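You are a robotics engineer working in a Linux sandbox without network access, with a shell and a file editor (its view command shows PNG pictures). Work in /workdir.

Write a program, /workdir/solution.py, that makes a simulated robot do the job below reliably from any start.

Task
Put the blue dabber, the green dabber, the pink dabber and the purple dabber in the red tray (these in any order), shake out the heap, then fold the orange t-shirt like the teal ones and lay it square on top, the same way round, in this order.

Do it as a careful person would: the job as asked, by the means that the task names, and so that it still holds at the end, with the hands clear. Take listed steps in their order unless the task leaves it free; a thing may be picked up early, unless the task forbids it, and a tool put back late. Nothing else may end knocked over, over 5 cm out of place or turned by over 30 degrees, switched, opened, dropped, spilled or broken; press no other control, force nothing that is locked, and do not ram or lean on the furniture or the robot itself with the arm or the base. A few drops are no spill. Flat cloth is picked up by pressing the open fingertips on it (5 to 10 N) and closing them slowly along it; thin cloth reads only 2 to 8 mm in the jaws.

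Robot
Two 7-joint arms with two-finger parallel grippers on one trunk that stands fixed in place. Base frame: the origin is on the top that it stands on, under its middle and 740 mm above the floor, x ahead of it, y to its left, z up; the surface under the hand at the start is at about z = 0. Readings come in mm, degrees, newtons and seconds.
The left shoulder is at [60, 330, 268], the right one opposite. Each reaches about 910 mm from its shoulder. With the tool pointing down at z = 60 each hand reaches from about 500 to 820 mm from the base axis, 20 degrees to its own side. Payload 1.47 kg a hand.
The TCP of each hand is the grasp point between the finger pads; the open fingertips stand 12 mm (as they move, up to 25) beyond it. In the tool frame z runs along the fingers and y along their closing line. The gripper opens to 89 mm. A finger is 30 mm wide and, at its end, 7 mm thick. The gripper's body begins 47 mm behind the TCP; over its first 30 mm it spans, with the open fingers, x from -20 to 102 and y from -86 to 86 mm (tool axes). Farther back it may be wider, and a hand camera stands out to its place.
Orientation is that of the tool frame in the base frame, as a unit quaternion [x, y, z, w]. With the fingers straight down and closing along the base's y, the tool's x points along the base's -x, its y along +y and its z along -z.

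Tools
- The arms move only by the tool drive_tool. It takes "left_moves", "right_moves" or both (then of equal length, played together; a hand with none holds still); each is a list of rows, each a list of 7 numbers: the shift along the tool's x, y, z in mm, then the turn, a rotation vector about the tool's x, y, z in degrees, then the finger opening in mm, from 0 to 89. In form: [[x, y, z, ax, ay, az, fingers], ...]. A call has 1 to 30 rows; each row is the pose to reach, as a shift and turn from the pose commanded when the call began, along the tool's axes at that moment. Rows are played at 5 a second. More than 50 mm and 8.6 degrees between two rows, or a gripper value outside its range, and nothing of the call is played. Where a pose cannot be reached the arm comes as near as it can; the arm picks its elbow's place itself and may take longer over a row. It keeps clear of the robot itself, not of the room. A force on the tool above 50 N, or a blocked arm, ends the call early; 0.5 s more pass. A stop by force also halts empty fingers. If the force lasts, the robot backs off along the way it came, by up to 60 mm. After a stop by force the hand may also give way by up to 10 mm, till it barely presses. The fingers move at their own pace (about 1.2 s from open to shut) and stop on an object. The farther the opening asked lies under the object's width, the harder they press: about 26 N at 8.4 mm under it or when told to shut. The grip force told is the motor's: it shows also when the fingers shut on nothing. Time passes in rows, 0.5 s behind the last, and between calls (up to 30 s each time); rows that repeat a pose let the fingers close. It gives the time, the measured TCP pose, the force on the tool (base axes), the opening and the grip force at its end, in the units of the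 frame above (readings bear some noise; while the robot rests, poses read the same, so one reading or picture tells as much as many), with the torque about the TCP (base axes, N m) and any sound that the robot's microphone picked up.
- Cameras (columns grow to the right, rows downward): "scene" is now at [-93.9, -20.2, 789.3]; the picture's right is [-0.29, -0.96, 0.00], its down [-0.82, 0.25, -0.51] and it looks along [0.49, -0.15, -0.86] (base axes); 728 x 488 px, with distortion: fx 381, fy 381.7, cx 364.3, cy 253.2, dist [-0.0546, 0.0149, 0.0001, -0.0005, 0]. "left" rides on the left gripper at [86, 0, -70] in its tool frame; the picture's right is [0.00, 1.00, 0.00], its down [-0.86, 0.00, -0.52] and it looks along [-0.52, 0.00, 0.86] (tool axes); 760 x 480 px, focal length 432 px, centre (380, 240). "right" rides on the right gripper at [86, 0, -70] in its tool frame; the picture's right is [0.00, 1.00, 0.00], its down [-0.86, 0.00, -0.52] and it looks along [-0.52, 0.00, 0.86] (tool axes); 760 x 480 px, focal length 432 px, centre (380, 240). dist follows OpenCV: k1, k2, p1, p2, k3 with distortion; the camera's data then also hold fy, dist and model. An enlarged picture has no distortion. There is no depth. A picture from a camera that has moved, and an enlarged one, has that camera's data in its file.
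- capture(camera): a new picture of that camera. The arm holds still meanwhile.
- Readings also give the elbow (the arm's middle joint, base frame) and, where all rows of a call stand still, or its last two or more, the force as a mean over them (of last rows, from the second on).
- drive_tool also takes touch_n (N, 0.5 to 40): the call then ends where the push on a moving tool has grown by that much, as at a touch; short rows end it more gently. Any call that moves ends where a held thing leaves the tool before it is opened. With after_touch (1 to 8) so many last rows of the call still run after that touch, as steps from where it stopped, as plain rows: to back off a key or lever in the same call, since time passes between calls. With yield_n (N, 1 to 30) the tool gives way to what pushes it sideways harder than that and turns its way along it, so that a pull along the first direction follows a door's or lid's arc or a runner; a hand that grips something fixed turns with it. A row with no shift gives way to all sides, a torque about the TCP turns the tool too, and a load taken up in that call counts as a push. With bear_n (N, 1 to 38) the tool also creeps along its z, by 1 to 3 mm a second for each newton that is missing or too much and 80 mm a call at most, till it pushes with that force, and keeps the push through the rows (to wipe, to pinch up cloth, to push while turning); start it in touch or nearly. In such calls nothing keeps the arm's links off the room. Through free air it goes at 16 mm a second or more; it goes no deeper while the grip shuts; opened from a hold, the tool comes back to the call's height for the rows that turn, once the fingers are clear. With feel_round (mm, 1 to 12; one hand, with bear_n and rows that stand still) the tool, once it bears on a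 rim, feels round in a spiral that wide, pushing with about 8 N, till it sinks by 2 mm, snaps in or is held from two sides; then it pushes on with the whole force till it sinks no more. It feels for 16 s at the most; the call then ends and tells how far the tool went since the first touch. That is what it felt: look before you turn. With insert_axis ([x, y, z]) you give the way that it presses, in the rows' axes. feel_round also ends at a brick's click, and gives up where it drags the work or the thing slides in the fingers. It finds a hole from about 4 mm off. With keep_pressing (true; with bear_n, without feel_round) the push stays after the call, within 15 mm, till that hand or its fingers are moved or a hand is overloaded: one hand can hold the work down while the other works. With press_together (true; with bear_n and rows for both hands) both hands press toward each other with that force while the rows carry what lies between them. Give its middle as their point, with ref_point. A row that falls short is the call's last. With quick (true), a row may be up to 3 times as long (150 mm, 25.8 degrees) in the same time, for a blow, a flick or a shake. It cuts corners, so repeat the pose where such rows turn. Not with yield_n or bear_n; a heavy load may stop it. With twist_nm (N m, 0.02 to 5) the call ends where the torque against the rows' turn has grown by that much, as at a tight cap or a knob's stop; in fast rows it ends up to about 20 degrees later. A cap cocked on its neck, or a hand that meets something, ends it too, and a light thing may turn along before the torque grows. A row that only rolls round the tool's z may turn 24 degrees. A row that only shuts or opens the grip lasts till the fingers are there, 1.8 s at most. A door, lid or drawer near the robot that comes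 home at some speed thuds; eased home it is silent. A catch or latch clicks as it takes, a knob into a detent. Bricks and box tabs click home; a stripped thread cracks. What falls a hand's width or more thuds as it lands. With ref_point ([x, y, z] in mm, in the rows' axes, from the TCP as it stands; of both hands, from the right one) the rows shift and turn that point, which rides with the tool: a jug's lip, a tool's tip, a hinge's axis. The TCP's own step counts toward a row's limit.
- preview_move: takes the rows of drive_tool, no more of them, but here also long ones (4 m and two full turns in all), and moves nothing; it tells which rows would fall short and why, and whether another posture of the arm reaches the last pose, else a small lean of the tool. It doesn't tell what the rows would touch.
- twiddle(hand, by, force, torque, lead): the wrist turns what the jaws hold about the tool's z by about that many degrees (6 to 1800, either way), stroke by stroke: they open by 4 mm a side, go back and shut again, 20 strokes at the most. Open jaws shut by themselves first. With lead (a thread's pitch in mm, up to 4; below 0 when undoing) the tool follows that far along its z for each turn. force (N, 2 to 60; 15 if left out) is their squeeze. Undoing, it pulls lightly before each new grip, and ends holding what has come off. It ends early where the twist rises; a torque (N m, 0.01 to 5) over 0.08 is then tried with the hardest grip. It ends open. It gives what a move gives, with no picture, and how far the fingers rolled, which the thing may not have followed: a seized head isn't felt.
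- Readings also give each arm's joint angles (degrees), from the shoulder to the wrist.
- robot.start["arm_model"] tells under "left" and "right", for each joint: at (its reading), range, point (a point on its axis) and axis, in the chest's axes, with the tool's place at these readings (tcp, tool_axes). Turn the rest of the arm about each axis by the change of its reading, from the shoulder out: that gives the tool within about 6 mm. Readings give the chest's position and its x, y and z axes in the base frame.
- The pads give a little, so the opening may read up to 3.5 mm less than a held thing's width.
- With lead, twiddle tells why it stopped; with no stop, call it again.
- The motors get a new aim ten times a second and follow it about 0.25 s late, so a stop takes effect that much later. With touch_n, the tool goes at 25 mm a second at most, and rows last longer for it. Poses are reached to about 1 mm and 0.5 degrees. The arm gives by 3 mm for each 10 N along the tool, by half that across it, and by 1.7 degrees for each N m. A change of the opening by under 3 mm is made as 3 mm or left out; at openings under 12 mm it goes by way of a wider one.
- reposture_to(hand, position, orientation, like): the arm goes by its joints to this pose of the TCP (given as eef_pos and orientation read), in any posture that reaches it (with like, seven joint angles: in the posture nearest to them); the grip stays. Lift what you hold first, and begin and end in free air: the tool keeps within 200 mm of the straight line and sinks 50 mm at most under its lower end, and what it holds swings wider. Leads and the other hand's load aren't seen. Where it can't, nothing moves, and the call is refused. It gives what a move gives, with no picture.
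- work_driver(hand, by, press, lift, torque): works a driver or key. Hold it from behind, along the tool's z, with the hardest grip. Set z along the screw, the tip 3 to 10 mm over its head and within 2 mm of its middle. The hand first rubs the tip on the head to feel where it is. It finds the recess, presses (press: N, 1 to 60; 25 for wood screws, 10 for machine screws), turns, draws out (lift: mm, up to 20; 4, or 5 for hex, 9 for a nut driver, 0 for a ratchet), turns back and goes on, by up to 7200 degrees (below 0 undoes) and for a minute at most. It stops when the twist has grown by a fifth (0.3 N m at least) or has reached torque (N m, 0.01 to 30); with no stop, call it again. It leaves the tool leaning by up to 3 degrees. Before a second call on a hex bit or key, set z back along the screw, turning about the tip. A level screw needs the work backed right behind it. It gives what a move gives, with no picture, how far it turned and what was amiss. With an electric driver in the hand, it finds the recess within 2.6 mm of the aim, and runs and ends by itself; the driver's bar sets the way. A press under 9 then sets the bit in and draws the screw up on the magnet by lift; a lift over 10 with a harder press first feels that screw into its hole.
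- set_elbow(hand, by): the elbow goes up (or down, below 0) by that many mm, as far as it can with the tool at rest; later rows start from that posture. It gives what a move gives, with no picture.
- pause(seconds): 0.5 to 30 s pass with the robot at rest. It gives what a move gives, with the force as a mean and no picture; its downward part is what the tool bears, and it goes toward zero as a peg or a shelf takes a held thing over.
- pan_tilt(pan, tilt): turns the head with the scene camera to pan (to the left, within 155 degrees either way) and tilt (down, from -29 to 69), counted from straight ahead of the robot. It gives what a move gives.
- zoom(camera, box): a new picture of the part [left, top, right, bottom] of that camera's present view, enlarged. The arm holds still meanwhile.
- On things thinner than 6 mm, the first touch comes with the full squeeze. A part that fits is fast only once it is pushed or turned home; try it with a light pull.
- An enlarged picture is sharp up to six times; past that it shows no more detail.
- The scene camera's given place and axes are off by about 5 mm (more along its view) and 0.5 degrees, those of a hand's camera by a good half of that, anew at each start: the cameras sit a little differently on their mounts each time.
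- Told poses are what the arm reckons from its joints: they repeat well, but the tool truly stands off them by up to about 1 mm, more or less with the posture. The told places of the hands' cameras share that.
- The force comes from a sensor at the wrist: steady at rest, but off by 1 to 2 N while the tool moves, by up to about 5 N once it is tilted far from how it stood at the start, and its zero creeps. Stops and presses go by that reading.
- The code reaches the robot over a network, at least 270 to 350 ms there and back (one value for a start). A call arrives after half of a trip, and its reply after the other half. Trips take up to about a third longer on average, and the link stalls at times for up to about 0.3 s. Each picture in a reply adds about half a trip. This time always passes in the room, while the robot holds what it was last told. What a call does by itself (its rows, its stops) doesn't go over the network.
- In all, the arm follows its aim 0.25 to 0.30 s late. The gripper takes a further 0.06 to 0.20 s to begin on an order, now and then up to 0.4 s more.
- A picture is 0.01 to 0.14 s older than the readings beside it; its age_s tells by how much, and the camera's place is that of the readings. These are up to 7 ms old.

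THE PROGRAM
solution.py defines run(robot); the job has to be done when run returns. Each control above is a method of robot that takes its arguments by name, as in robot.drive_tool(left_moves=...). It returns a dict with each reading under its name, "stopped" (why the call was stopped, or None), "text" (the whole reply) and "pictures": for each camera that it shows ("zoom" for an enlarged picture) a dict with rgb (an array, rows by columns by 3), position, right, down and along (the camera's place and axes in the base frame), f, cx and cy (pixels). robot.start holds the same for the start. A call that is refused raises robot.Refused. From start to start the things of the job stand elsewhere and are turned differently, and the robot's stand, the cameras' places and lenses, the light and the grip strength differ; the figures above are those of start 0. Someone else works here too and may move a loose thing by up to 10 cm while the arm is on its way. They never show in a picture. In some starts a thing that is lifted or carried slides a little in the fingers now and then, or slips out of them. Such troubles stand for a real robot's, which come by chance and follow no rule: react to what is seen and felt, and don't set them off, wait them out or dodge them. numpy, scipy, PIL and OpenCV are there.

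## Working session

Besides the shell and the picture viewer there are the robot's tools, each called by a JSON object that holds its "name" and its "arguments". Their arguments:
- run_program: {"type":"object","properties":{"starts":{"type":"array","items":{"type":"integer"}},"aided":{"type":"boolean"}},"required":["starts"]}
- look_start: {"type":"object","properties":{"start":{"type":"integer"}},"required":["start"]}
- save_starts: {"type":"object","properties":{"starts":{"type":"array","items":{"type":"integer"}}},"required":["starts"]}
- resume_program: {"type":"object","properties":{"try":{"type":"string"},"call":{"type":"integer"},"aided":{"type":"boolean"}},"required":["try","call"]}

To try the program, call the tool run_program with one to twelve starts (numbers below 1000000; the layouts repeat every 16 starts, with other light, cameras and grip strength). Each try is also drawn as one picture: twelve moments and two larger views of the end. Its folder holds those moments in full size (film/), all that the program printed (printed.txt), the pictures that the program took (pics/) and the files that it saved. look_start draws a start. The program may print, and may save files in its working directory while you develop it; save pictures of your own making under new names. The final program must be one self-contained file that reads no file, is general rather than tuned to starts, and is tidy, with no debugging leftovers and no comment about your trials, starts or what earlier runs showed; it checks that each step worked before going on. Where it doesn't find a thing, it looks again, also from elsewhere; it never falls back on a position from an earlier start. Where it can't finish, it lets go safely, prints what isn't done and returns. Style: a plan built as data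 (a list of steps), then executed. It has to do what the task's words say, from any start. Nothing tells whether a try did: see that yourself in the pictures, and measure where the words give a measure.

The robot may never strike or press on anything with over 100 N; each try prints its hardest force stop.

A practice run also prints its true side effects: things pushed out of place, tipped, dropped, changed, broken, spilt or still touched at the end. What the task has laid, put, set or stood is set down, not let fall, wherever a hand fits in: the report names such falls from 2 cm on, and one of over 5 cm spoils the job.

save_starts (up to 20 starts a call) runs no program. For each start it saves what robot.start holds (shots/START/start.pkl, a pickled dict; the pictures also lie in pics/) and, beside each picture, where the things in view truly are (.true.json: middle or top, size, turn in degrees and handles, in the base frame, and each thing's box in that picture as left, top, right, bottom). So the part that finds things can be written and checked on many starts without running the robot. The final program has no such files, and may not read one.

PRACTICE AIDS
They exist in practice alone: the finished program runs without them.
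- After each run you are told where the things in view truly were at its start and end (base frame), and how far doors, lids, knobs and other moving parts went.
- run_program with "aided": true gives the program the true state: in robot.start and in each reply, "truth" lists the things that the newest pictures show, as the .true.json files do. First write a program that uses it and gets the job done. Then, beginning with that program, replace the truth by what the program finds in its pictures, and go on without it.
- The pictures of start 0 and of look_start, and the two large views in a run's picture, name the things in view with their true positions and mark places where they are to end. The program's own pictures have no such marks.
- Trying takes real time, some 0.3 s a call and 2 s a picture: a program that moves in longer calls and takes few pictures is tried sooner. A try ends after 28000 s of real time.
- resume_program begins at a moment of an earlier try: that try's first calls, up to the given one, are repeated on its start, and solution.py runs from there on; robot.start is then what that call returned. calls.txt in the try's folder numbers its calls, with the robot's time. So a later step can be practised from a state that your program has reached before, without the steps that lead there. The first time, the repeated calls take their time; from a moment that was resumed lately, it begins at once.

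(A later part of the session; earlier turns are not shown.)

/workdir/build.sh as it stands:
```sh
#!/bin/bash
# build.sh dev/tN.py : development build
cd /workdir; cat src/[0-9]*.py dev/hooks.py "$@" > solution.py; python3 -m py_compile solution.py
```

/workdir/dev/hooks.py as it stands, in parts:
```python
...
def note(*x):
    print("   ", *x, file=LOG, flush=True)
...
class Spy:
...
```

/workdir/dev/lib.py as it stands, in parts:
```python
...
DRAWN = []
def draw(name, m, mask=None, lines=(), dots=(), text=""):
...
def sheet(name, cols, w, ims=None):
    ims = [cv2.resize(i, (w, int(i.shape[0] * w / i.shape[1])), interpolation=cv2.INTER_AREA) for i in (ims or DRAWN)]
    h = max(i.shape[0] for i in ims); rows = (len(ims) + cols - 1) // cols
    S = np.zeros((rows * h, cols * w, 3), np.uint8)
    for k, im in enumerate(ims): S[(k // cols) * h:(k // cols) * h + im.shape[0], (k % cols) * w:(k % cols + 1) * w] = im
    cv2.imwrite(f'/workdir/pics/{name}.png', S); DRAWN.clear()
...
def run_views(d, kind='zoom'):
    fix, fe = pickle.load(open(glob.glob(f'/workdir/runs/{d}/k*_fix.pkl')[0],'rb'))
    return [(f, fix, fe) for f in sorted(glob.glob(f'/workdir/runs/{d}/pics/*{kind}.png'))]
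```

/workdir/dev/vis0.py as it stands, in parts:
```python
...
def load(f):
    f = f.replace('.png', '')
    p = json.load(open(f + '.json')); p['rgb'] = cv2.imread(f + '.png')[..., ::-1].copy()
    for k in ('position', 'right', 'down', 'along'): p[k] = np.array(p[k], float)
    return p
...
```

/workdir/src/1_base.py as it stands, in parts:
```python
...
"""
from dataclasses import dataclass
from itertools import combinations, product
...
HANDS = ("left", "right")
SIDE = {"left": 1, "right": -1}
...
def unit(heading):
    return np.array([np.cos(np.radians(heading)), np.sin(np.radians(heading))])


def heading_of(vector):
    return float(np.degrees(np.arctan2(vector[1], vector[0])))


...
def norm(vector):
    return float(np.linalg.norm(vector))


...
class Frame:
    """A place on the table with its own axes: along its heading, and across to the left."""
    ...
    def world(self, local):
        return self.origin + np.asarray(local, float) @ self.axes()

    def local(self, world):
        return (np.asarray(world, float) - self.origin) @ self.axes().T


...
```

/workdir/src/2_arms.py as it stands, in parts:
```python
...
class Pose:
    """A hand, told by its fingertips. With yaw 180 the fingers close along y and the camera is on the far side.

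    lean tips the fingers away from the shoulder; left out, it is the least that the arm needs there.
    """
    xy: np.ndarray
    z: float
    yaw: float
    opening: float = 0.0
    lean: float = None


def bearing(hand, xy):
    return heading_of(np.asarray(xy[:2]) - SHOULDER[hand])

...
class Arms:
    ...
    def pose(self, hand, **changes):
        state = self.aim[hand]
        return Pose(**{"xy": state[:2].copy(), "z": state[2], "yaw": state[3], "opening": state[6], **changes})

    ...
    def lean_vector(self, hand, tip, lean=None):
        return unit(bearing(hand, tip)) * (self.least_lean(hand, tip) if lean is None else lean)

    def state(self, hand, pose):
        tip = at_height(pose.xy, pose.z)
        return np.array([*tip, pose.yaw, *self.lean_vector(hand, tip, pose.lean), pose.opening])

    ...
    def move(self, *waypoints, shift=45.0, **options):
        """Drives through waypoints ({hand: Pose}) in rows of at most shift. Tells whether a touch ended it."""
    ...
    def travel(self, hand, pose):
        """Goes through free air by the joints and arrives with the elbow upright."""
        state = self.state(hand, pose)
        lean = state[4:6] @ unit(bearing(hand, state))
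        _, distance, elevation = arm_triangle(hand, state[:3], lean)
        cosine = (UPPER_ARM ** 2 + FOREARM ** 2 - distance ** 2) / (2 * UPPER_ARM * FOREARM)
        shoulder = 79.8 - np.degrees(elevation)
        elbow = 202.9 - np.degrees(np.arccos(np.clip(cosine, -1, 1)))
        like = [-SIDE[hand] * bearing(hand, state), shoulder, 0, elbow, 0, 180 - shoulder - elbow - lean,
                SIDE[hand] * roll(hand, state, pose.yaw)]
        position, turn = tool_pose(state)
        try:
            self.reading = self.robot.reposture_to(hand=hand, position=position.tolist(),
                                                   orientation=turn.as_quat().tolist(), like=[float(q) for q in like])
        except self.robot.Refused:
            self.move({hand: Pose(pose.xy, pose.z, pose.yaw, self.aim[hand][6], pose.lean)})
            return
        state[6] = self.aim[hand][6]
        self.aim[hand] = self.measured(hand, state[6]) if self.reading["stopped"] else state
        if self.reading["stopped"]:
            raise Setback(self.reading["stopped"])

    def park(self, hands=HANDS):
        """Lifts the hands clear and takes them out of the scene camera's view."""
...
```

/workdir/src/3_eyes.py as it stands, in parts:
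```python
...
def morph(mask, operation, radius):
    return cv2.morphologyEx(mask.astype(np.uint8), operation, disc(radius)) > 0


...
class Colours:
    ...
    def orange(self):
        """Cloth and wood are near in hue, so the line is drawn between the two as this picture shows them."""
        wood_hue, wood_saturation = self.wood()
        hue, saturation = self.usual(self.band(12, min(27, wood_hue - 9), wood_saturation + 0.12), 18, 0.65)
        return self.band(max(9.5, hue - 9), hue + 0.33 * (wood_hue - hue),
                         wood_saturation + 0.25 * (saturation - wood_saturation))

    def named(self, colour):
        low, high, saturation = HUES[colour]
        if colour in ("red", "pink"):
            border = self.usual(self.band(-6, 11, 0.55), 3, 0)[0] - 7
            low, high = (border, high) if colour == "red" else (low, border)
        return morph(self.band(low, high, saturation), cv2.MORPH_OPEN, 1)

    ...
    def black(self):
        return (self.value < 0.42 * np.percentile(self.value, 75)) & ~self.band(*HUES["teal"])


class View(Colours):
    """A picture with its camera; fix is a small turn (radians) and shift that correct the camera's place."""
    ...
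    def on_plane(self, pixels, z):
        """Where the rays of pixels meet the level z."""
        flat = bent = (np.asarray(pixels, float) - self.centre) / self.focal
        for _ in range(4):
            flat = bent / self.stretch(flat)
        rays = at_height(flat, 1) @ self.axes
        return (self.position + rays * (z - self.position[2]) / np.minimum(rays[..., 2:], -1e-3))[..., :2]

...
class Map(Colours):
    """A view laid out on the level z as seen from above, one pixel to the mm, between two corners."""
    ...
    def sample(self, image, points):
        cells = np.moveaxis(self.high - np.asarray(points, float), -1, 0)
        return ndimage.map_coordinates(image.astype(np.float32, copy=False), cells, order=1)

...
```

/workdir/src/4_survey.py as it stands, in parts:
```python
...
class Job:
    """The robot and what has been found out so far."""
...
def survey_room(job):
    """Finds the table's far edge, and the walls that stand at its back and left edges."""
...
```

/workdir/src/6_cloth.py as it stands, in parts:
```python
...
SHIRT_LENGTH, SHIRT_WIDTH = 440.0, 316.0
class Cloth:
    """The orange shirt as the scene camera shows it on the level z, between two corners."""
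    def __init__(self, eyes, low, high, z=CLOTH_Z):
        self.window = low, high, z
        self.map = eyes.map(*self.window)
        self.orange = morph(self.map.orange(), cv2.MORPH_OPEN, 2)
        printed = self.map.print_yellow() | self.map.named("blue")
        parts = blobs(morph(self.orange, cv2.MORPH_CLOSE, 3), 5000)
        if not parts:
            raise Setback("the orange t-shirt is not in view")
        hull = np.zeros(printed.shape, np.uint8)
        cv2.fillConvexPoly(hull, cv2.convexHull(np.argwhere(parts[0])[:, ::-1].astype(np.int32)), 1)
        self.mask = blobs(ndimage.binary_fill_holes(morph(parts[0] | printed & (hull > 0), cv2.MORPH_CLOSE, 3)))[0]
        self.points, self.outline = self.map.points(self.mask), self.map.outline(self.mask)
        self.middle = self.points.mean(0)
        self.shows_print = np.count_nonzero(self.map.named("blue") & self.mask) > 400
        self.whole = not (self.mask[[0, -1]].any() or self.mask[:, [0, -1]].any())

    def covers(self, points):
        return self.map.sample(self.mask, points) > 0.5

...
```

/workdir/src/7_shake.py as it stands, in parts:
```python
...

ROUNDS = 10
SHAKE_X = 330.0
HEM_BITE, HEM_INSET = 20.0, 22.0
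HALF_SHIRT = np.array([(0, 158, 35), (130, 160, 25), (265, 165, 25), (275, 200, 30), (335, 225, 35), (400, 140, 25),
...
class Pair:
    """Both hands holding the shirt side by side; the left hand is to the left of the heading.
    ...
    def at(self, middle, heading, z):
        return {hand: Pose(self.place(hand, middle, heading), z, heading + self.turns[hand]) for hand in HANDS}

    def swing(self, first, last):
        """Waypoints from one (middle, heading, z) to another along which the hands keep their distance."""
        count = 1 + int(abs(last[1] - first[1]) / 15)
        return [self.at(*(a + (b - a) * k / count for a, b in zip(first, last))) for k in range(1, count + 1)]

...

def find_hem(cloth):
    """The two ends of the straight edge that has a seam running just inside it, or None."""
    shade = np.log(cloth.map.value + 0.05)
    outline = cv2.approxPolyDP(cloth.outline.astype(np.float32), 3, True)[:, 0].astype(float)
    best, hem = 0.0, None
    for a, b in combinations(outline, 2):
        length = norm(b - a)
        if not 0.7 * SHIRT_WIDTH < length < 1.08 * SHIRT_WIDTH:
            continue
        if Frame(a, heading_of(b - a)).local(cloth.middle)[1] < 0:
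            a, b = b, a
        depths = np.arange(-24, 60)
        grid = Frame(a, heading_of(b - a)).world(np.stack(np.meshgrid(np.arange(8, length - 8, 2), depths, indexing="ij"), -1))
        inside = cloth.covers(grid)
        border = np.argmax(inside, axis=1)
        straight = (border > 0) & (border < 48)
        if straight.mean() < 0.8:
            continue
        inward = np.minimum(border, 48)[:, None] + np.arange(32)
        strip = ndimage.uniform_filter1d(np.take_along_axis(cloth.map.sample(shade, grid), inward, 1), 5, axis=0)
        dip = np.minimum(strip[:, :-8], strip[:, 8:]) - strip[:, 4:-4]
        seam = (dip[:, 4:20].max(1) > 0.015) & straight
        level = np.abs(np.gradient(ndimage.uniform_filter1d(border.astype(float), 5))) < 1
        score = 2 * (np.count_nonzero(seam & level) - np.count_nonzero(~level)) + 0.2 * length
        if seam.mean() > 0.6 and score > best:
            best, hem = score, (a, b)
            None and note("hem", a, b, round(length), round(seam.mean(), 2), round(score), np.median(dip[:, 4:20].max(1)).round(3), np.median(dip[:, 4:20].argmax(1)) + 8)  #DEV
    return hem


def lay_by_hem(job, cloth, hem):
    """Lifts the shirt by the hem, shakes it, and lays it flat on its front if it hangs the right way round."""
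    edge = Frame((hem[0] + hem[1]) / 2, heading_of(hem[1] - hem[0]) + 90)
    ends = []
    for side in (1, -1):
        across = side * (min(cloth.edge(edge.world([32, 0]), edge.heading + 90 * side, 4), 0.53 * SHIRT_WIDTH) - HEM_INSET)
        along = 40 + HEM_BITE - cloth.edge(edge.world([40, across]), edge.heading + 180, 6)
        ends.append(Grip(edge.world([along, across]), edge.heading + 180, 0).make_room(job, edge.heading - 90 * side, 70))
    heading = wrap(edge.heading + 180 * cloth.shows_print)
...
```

View /workdir/pics/s.png

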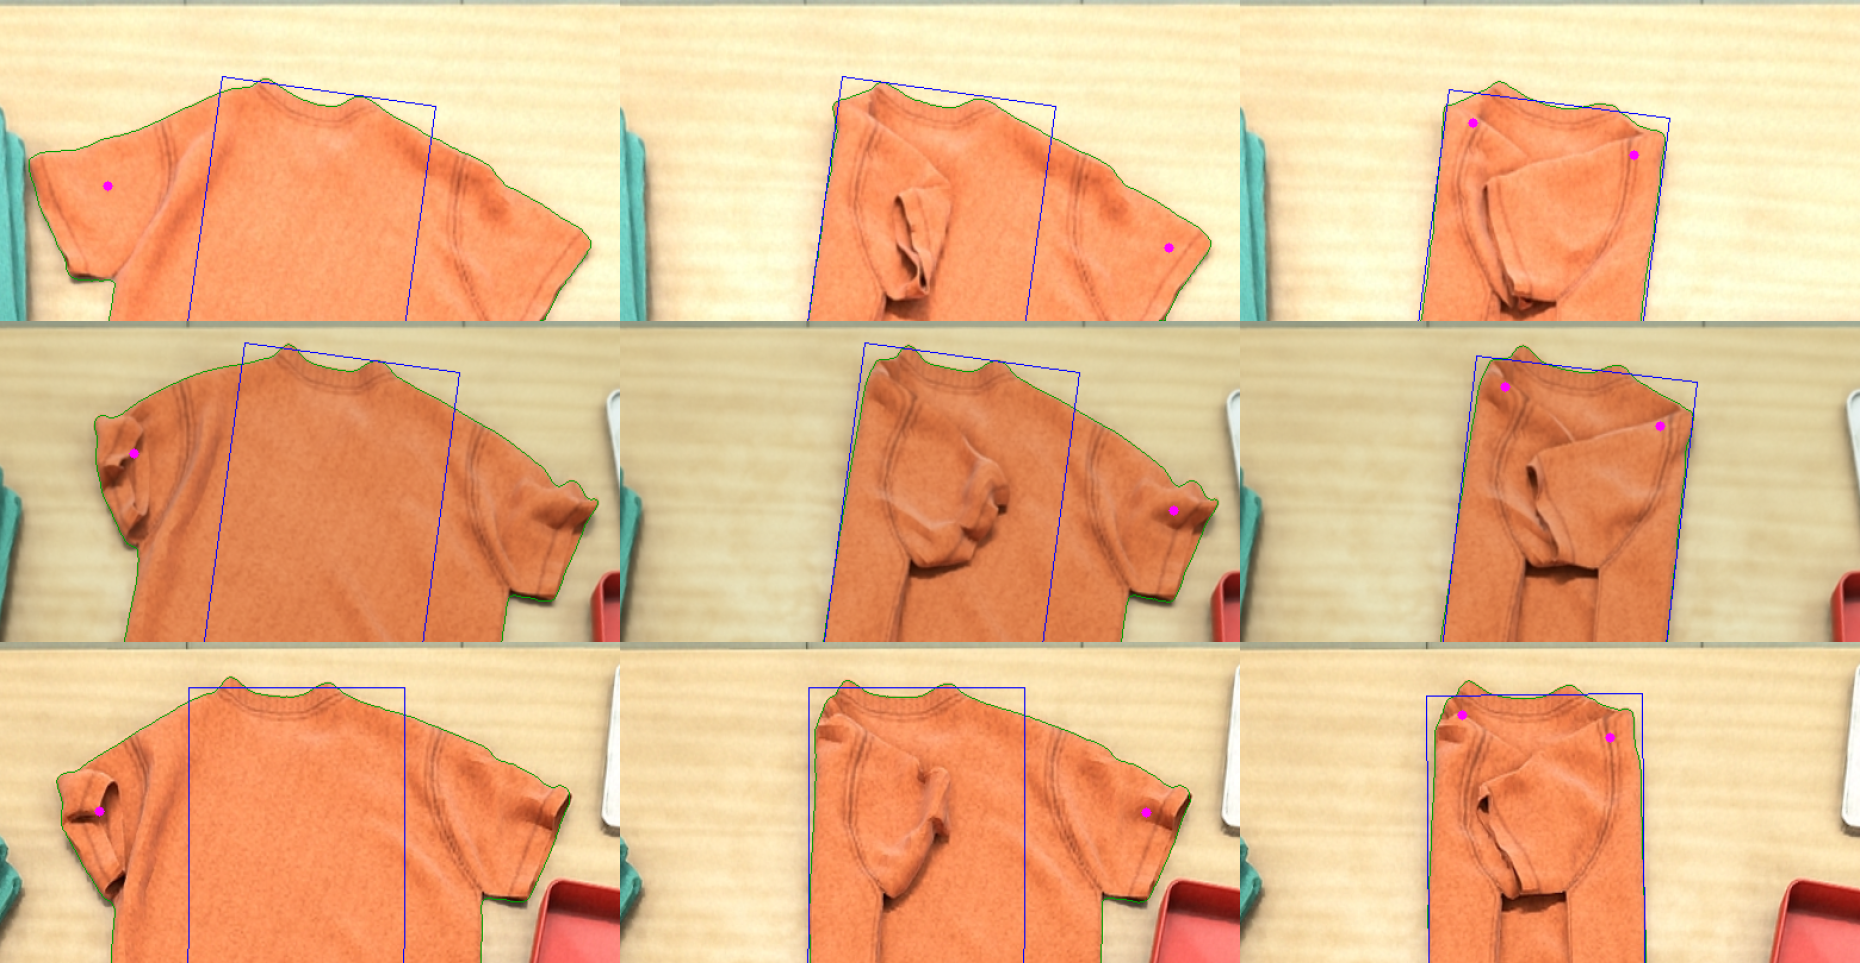

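```bash
cd /workdir && python3 - <<'E'
import re
p='src/2_arms.py'; s=open(p).read()
s=s.replace('''    lean tips the fingers away from the shoulder; left out, it is the least that the arm needs there.
    """''','''    lean tips the fingers away from the shoulder; left out, it is the least that the arm needs there.
    tilt tips them further, by so many degrees toward x and y.
    """''')
s=s.replace('''    lean: float = None


def bearing''','''    lean: float = None
    tilt: tuple = (0.0, 0.0)


def bearing''')
s=s.replace("*self.lean_vector(hand, tip, pose.lean), pose.opening])","*self.lean_vector(hand, tip, pose.lean) + pose.tilt, pose.opening])")
s=s.replace("self.move({hand: Pose(pose.xy, pose.z, pose.yaw, self.aim[hand][6], pose.lean)})","self.move({hand: replace(pose, opening=self.aim[hand][6])})")
open(p,'w').write(s)
p='src/1_base.py'; s=open(p).read()
s=s.replace("from dataclasses import dataclass","from dataclasses import dataclass, replace")
open(p,'w').write(s)
E
cat > dev/t4.py <<'E'
def run(robot):
    robot = Spy(robot)
    job = Job(robot); arms = job.arms
    survey_room(job)
    pair = Pair(arms, {"left": np.array([428.,-190]), "right": np.array([164.,-128])}, [(np.array([330,-50.]),0),(np.array([210,-24.]),-12)], 90)
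    for h,p in pair.at(pair.middle, pair.heading, 150).items(): arms.travel(h,p)
    m=np.array([330,-50.])
    arms.move(pair.at(m,pair.heading,475), *pair.swing((m,pair.heading,475),(m,0,475)))
    for h in HANDS:
        r = robot.set_elbow(hand=h, by=200)
        note(r[h+"_joint angles"], r[h+"_elbow"])
    place=Frame(np.array([190,-20.]),-12)
    arms.move(pair.at(place.world([440,0]),-12,465), pair.at(place.world([440,0]),-12,375), pair.at(place.world([20,0]),-12,130))
    for h in HANDS:
        r = robot.set_elbow(hand=h, by=200)
        note(r[h+"_joint angles"], r[h+"_elbow"])
    arms.park()
    for x in (150, 100):
        ps={h: Pose(np.array([x, 72.*s]), 120, 180+70*s, 64, tilt=unit(-20*s)*12) for h,s in SIDE.items()}
        for h in HANDS: arms.travel(h, ps[h])
        arms.move({h: replace(p, z=20) for h,p in ps.items()})
        arms.move(ps)
    for o in (80, 60, 40, 20, 0):
        arms.move(*[{"left": Pose(np.array([200,110.]), 20, 250, o)}]*4)
        arms.move({"left": Pose(np.array([200,110.]), -20, 250, o)}, touch_n=2, shift=2)
    arms.move({"left": Pose(np.array([200,110.]), 60, 250, 0)})
    arms.move({h: Pose(np.array([290,65.*s]), 250, 180+70*s) for h,s in SIDE.items()})
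    arms.move({h: Pose(np.array([425,320+65.*s]), 250, 170+70*s) for h,s in SIDE.items()})
    r = robot.set_elbow(hand="left", by=200)
    note(r["left_joint angles"], r["left_elbow"], r["text"])
    arms.move({h: Pose(np.array([265,350+65.*s]), 80, 170+70*s) for h,s in SIDE.items()})
E
./build.sh dev/t4.py
```

```text
(no output)
```

{"name": "run_program", "arguments": {"starts": [15], "aided": true}}

```text
start 15: the program crashed; ended at 81 s after 32 calls; force stops 1, the hardest at 50 N; side effects: none; picture: runs/017_start15/film.png
truly, at the start (base frame, mm): dabber middle [592.0, -397.0, 31.0], turned -91.0 degrees; red tray top [329.0, -324.0, 4.0], turned 81.0 degrees; dabber middle [594.0, -317.0, 31.0], turned -91.0 degrees; dabber middle [520.0, -395.0, 31.0], turned -91.0 degrees; dabber middle [522.0, -315.0, 31.0], turned -91.0 degrees; orange t-shirt middle [405.0, -37.0, 33.0], its own corners (two of the hem, then the upper outer ends) [[331.0, -35.0, 2.0], [395.0, -30.0, 2.0], [446.0, -134.0, 1.0], [348.0, 41.0, 1.0]], the middle of its top edge [494.0, -54.0, 2.0], 20% lying open; red tray middle [329.0, -324.0, 15.0], turned 81.0 degrees; grey shirt tray middle [202.0, -613.0, 43.0], turned 88.0 degrees; folded teal t-shirt middle [439.0, 258.0, 31.0], turned 75.0 degrees; white palette middle [557.0, -356.0, 5.0], turned 89.0 degrees; folded teal t-shirt middle [430.0, 258.0, 10.0], turned 72.0 degrees
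truly, at the end (base frame, mm): dabber middle [592.0, -397.0, 31.0], turned -91.0 degrees; dabber middle [594.0, -317.0, 31.0], turned -91.0 degrees; dabber middle [520.0, -395.0, 31.0], turned -91.0 degrees; dabber middle [522.0, -315.0, 31.0], turned -91.0 degrees; orange t-shirt middle [405.0, -37.0, 33.0], its own corners (two of the hem, then the upper outer ends) [[331.0, -35.0, 2.0], [395.0, -30.0, 2.0], [446.0, -134.0, 1.0], [348.0, 41.0, 1.0]], the middle of its top edge [494.0, -54.0, 2.0], 20% lying open; folded teal t-shirt middle [430.0, 258.0, 10.0], turned 72.0 degrees; folded teal t-shirt middle [439.0, 258.0, 31.0], turned 75.0 degrees; red tray middle [329.0, -324.0, 15.0], turned 81.0 degrees
Traceback (most recent call last):
  File "solution.py", line 1429, in run
    arms.move({"left": Pose(np.array([200,110.]), -20, 250, o)}, touch_n=2, shift=2)
    ~~~~~~~~~^^^^^^^^^^^^^^^^^^^^^^^^^^^^^^^^^^^^^^^^^^^^^^^^^^^^^^^^^^^^^^^^^^^^^^^
  File "solution.py", line 213, in move
    return any(self.play({hand: states[i:i + 30] for hand, states in rows.items()}, options)
  File "solution.py", line 213, in <genexpr>
    return any(self.play({hand: states[i:i + 30] for hand, states in rows.items()}, options)
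               ~~~~~~~~~^^^^^^^^^^^^^^^^^^^^^^^^^^^^^^^^^^^^^^^^^^^^^^^^^^^^^^^^^^^^^^^^^^^^
  File "solution.py", line 234, in play
    raise Setback(stopped or "a hand fell short of its pose")
<run_path>.Setback: stopped in row 13 (left hand): the force on the tool passed its limit at 50 N (the readings are from after the stop); the commanded pose is now the measured one
```

```bash
cd /workdir && cut -c1-250 runs/017_start15/log.txt | grep -v "^left_\|^right_\|^chest\|^head"
```

```text
#1 repos park t=4/2 |l [435,381,295] w88.8 F[0,0,0] e[59,332] j-2,-7 
#2 repos park t=7/5 |r [435,-380,294] w88.8 F[0,0,0] e[59,-329] j0,-8 
#3 pan_t turn_head t=9/6 
#5 repos run t=12/9 |l [429,-189,175] w88.8 F[0,0,0] e[185,157] j1,42 
#6 repos run t=15/11 |r [166,-122,174] w88.8 F[0,0,0] e[2,-428] j2,75 
#7 drive run t=22/15 |l [331,85,499] w0.0 F[0,0,0] e[53,340] j-2,132 |r [330,-186,500] w0.0 F[0,0,0] e[80,-446] j-33,-40 
#8 set_e run t=23/16 |l [331,86,500] w0.0 F[0,0,0] e[53,340] j-2,132 left hand out of reach, approached as far as the arm can: row 1
    [44.8, -12.5, -2.2, 84.2, -0.4, 108.2, 132.5] [53.1, 340.0, 565.1]
#9 set_e run t=24/18 |r [330,-185,500] w0.0 F[0,0,0] e[23,-393] j-14,-55 right hand out of reach, approached as far as the arm can: row 1
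    [49.8, -24.0, -13.7, 93.2, -5.7, 110.1, -55.0] [23.1, -393.0, 556.0]
#10 drive run t=30/22 |l [238,109,155] w0.0 F[0,0,0] e[-14,415] j2,129 |r [185,-152,154] w0.0 F[0,0,0] e[-7,-425] j0,-23 
#11 set_e run t=31/23 |l [238,109,155] w0.0 F[0,-1,0] e[-14,415] j2,128 left hand out of reach, approached as far as the arm can: row 1
    [49.7, -32.4, 1.5, 158.9, 0.9, 53.7, 128.5] [-13.9, 414.8, 544.0]
#12 set_e run t=32/24 |r [185,-152,154] w0.0 F[0,0,0] e[-7,-425] j0,-23 right hand out of reach, approached as far as the arm can: row 1
    [54.8, -33.3, 0.1, 157.6, 0.1, 70.9, -23.2] [-7.2, -425.0, 542.0]
#13 repos park t=36/26 |l [430,380,295] w0.0 F[0,0,0] e[7,324] j-0,-8 
#14 repos park t=38/28 |r [430,-381,295] w0.0 F[0,0,0] e[8,-324] j-0,-8 
#15 repos run t=42/31 |l [145,73,145] w0.0 F[0,0,0] e[-11,467] j13,149 
#16 repos run t=46/35 |r [145,-74,144] w0.0 F[0,0,0] e[-12,-467] j13,148 
#17 drive run t=48/36 |l [145,73,45] w63.6 F[0,0,0] e[13,362] j23,157 |r [145,-74,44] w64.1 F[0,0,0] e[12,-363] j24,157 
#18 drive run t=49/37 |l [146,73,145] w63.6 F[0,0,0] e[-13,467] j13,148 |r [146,-74,144] w64.1 F[0,0,0] e[-13,-470] j13,148 
#19 repos run t=51/38 |l [96,71,145] w63.6 F[0,0,0] e[16,468] j14,160 
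#20 repos run t=52/39 |r [95,-72,145] w64.1 F[0,0,0] e[16,-469] j14,159 
#21 drive run t=53/40 |l [95,74,45] w63.6 F[0,0,1] e[17,379] j24,168 |r [95,-74,45] w64.1 F[0,0,0] e[17,-380] j24,168 
#22 drive run t=55/41 |l [95,72,144] w63.6 F[0,0,0] e[11,469] j15,159 |r [95,-73,144] w64.1 F[0,0,0] e[8,-469] j16,158 
#23 drive run t=57/42 |l [200,109,45] w79.7 F[0,0,0] e[48,365] j-6,130 
#24 drive run t=61/45 |l [200,110,16] w79.7 F[0,0,0] e[68,326] j-6,130  touch
#25 drive run t=63/46 |l [200,110,45] w59.5 F[0,0,0] e[45,368] j-5,130 
#26 drive run t=66/48 |l [200,110,21] w59.5 F[0,-1,1] e[63,334] j-5,130  touch
#27 drive run t=68/49 |l [200,110,45] w39.6 F[0,0,0] e[46,365] j-5,129 
#28 drive run t=71/51 |l [200,110,24] w39.6 F[0,0,1] e[61,337] j-5,128  touch
#29 drive run t=73/52 |l [200,110,45] w19.7 F[0,0,0] e[44,365] j-4,130 
#30 drive run t=76/55 |l [200,110,25] w19.7 F[0,0,1] e[59,338] j-3,129  touch
#31 drive run t=78/56 |l [199,110,45] w0.0 F[0,0,0] e[43,365] j-3,130 
#32 drive run t=81/58 |l [199,110,24] w0.0 F[0,0,1] e[59,337] j-3,129 stopped in row 13 (left hand): the force on the tool passed its limit at 50 N (the readings are from after the stop); the commanded pose is now the measured one
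```

```bash
cd /workdir && cat > /tmp/a.py <<'E'
exec(open('dev/lib.py').read())
st=pickle.load(open('shots/0/start.pkl','rb'))
print([j['range'] for j in st['arm_model']['left']['joints']] if 'joints' in st['arm_model']['left'] else st['arm_model']['left'].keys())
class E:
    def __init__(s,v): s.v=v
    def map(s,low,high,z): return Map(s.v,z,low,high)
ims=[]
for s in (0,2,7,15):
    vs=run_views(f'016_start{s}')
    seen=0
    for f,fix,fe in vs:
        v=View(load(f),fix)
        c=v.on_plane(np.array(v.hue.shape[::-1])/2,0); w=norm(v.on_plane([0,244],0)-v.on_plane([727,244],0))
        if abs(c[1])<30 and w>650:
            cl=Cloth(E(v),(30,-340),(fe+30,340))
            if len(cl.points)>55000:
                print(f,len(cl.points),find_hem(cl))
                if seen==0: ims.append(cl.map.rgb[60:520,380:620,::-1])
                seen+=1
sheet('s',4,450,ims)
E
python3 /tmp/a.py
```

```text
dict_keys(['at', 'range', 'point', 'axis', 'slides', 'tcp', 'tool_axes'])
/workdir/runs/016_start0/pics/050_zoom.png 96372 None
/workdir/runs/016_start0/pics/054_zoom.png 92873 None
/workdir/runs/016_start0/pics/077_zoom.png 76866 None
/workdir/runs/016_start2/pics/050_zoom.png 97525 None
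/workdir/runs/016_start2/pics/054_zoom.png 90114 None
/workdir/runs/016_start2/pics/077_zoom.png 80402 None
/workdir/runs/016_start7/pics/050_zoom.png 96058 (array([ 142., -143.]), array([ 459., -144.]))
/workdir/runs/016_start7/pics/054_zoom.png 87254 (array([157., 151.]), array([ 160., -150.]))
/workdir/runs/016_start7/pics/077_zoom.png 140412 (array([160., 167.]), array([  95., -149.]))
/workdir/runs/016_start15/pics/049_zoom.png 94567 (array([ 149., -149.]), array([ 456., -191.]))
/workdir/runs/016_start15/pics/054_zoom.png 74346 (array([198.,  79.]), array([ 149., -148.]))
```

View /workdir/pics/s.png

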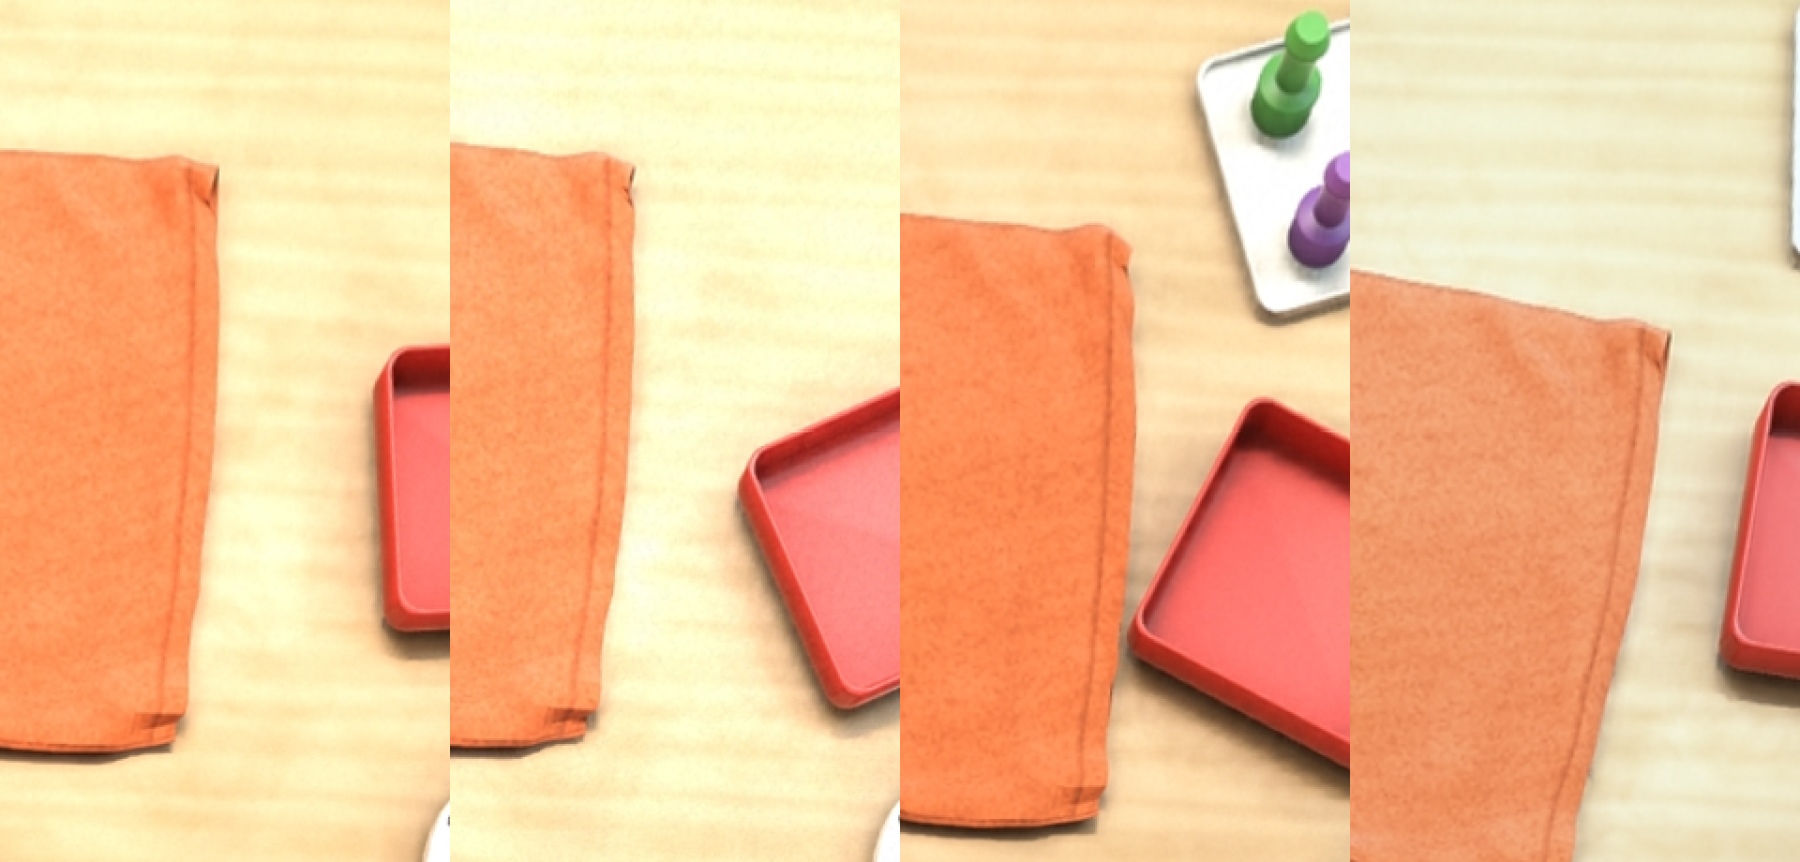

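```bash
cd /workdir && python3 - <<'E'
p='src/7_shake.py'; s=open(p).read()
a=s.index("def find_hem"); b=s.index("def lay_by_hem")
s=s[:a]+'''def find_hem(cloth):
    """The two ends of the straight edge that has a seam running just inside it, or None."""
    shade = np.log(cloth.map.rgb[..., 1] + 10.0)
    outline = cv2.approxPolyDP(cloth.outline.astype(np.float32), 3, True)[:, 0].astype(float)
    best, hem = 0.0, None
    for a, b in combinations(outline, 2):
        length = norm(b - a)
        if not 0.7 * SHIRT_WIDTH < length < 1.08 * SHIRT_WIDTH:
            continue
        if Frame(a, heading_of(b - a)).local(cloth.middle)[1] < 0:
            a, b = b, a
        cells = np.stack(np.meshgrid(np.arange(8, length - 8, 2), np.arange(-24, 60), indexing="ij"), -1)
        grid = Frame(a, heading_of(b - a)).world(cells)
        border = np.argmax(cloth.covers(grid), axis=1)
        level = (border > 0) & (border < 48) & (np.abs(np.gradient(ndimage.uniform_filter1d(border * 1.0, 5))) < 1)
        if level.mean() < 0.7:
            continue
        inward = np.minimum(border, 48)[:, None] + np.arange(32)
        strip = ndimage.uniform_filter(np.take_along_axis(cloth.map.sample(shade, grid), inward, 1), (7, 2))
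        dip = (np.minimum(strip[:, :-8], strip[:, 8:]) - strip[:, 4:-4])[:, 4:20].max(1)
        seam = (dip > 0.03) & level
        score = 2 * (np.count_nonzero(seam) - np.count_nonzero(~level)) + 0.2 * length
        HEMS.append((a, b, seam.mean(), np.median(dip)))  #DEV
        if seam.mean() > 0.65 and score > best:
            best, hem = score, (a, b)
    return hem


'''+s[b:]
s=s.replace("ROUNDS = 10\n","ROUNDS = 10\nHEMS = []  #DEV\n")
open(p,'w').write(s)
p='src/3_eyes.py'; s=open(p).read()
s=s.replace("hue + 0.33 * (wood_hue - hue),","hue + min(0.33 * (wood_hue - hue), 8),")
open(p,'w').write(s)
p='src/6_cloth.py'; s=open(p).read()
s=s.replace('''        self.orange = morph(self.map.orange(), cv2.MORPH_OPEN, 2)
''','''        tray = morph(morph(self.map.named("red"), cv2.MORPH_OPEN, 12), cv2.MORPH_DILATE, 4)
        self.orange = morph(self.map.orange() & ~tray, cv2.MORPH_OPEN, 2)
''')
open(p,'w').write(s)
E
cat >> dev/lib.py <<'E'
class E:
    def __init__(s,v): s.v=v
    def map(s,low,high,z): return Map(s.v,z,low,high)
def shirt_views(d):
    """see_shirt pictures of a run (arms parked): first of each pair with the same window"""
    last=-9
    for f,fix,fe in run_views(d):
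        p=load(f); v=View(p,fix)
        c=v.on_plane(np.array(v.hue.shape[::-1])/2,0); w=norm(v.on_plane([0,244],0)-v.on_plane([727,244],0))
        if abs(c[1])<30 and w>650:
            try: cl=Cloth(E(v),(30,-340),(fe+30,340))
            except Setback: continue
            white=(cl.map.saturation<0.2)[60:-200,150:-150].mean()+cl.map.black()[60:-200,150:-150].mean()
            if white<0.04 or len(cl.points)>130000: yield f,cl
E
cat > /tmp/a.py <<'E'
exec(open('dev/lib.py').read())
st=pickle.load(open('shots/0/start.pkl','rb'))
print(st['arm_model']['left']['range'])
for d in sorted(glob.glob('runs/01[2-6]*')):
    if not glob.glob(d+'/k*fix.pkl'): continue
    for f,cl in shirt_views(d[5:]):
        if len(cl.points)>88000:
            HEMS.clear(); h=find_hem(cl)
            far=[x for x in HEMS if h is None or norm((x[0]+x[1]-h[0]-h[1])/2)>90]
            me=[x for x in HEMS if h is not None and norm(x[0]-h[0])+norm(x[1]-h[1])<1]
            t=f"{d[5:8]}/{d.split('start')[1]} "+(f"{me[0][2]:.2f} {me[0][3]:.3f}" if me else "none")+f" / {max([x[2] for x in far]+[0]):.2f}"
            draw('',cl.map,cl.mask,dots=h or (),text=t)
print(len(DRAWN)); sheet('s',8,245)
E
python3 /tmp/a.py
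```

```text
[[-175.0, 175.0], [-116.0, 118.0], [-175.0, 175.0], [-3.0, 181.0], [-175.0, 175.0], [-95.0, 178.0], [-175.0, 175.0]]
68
```

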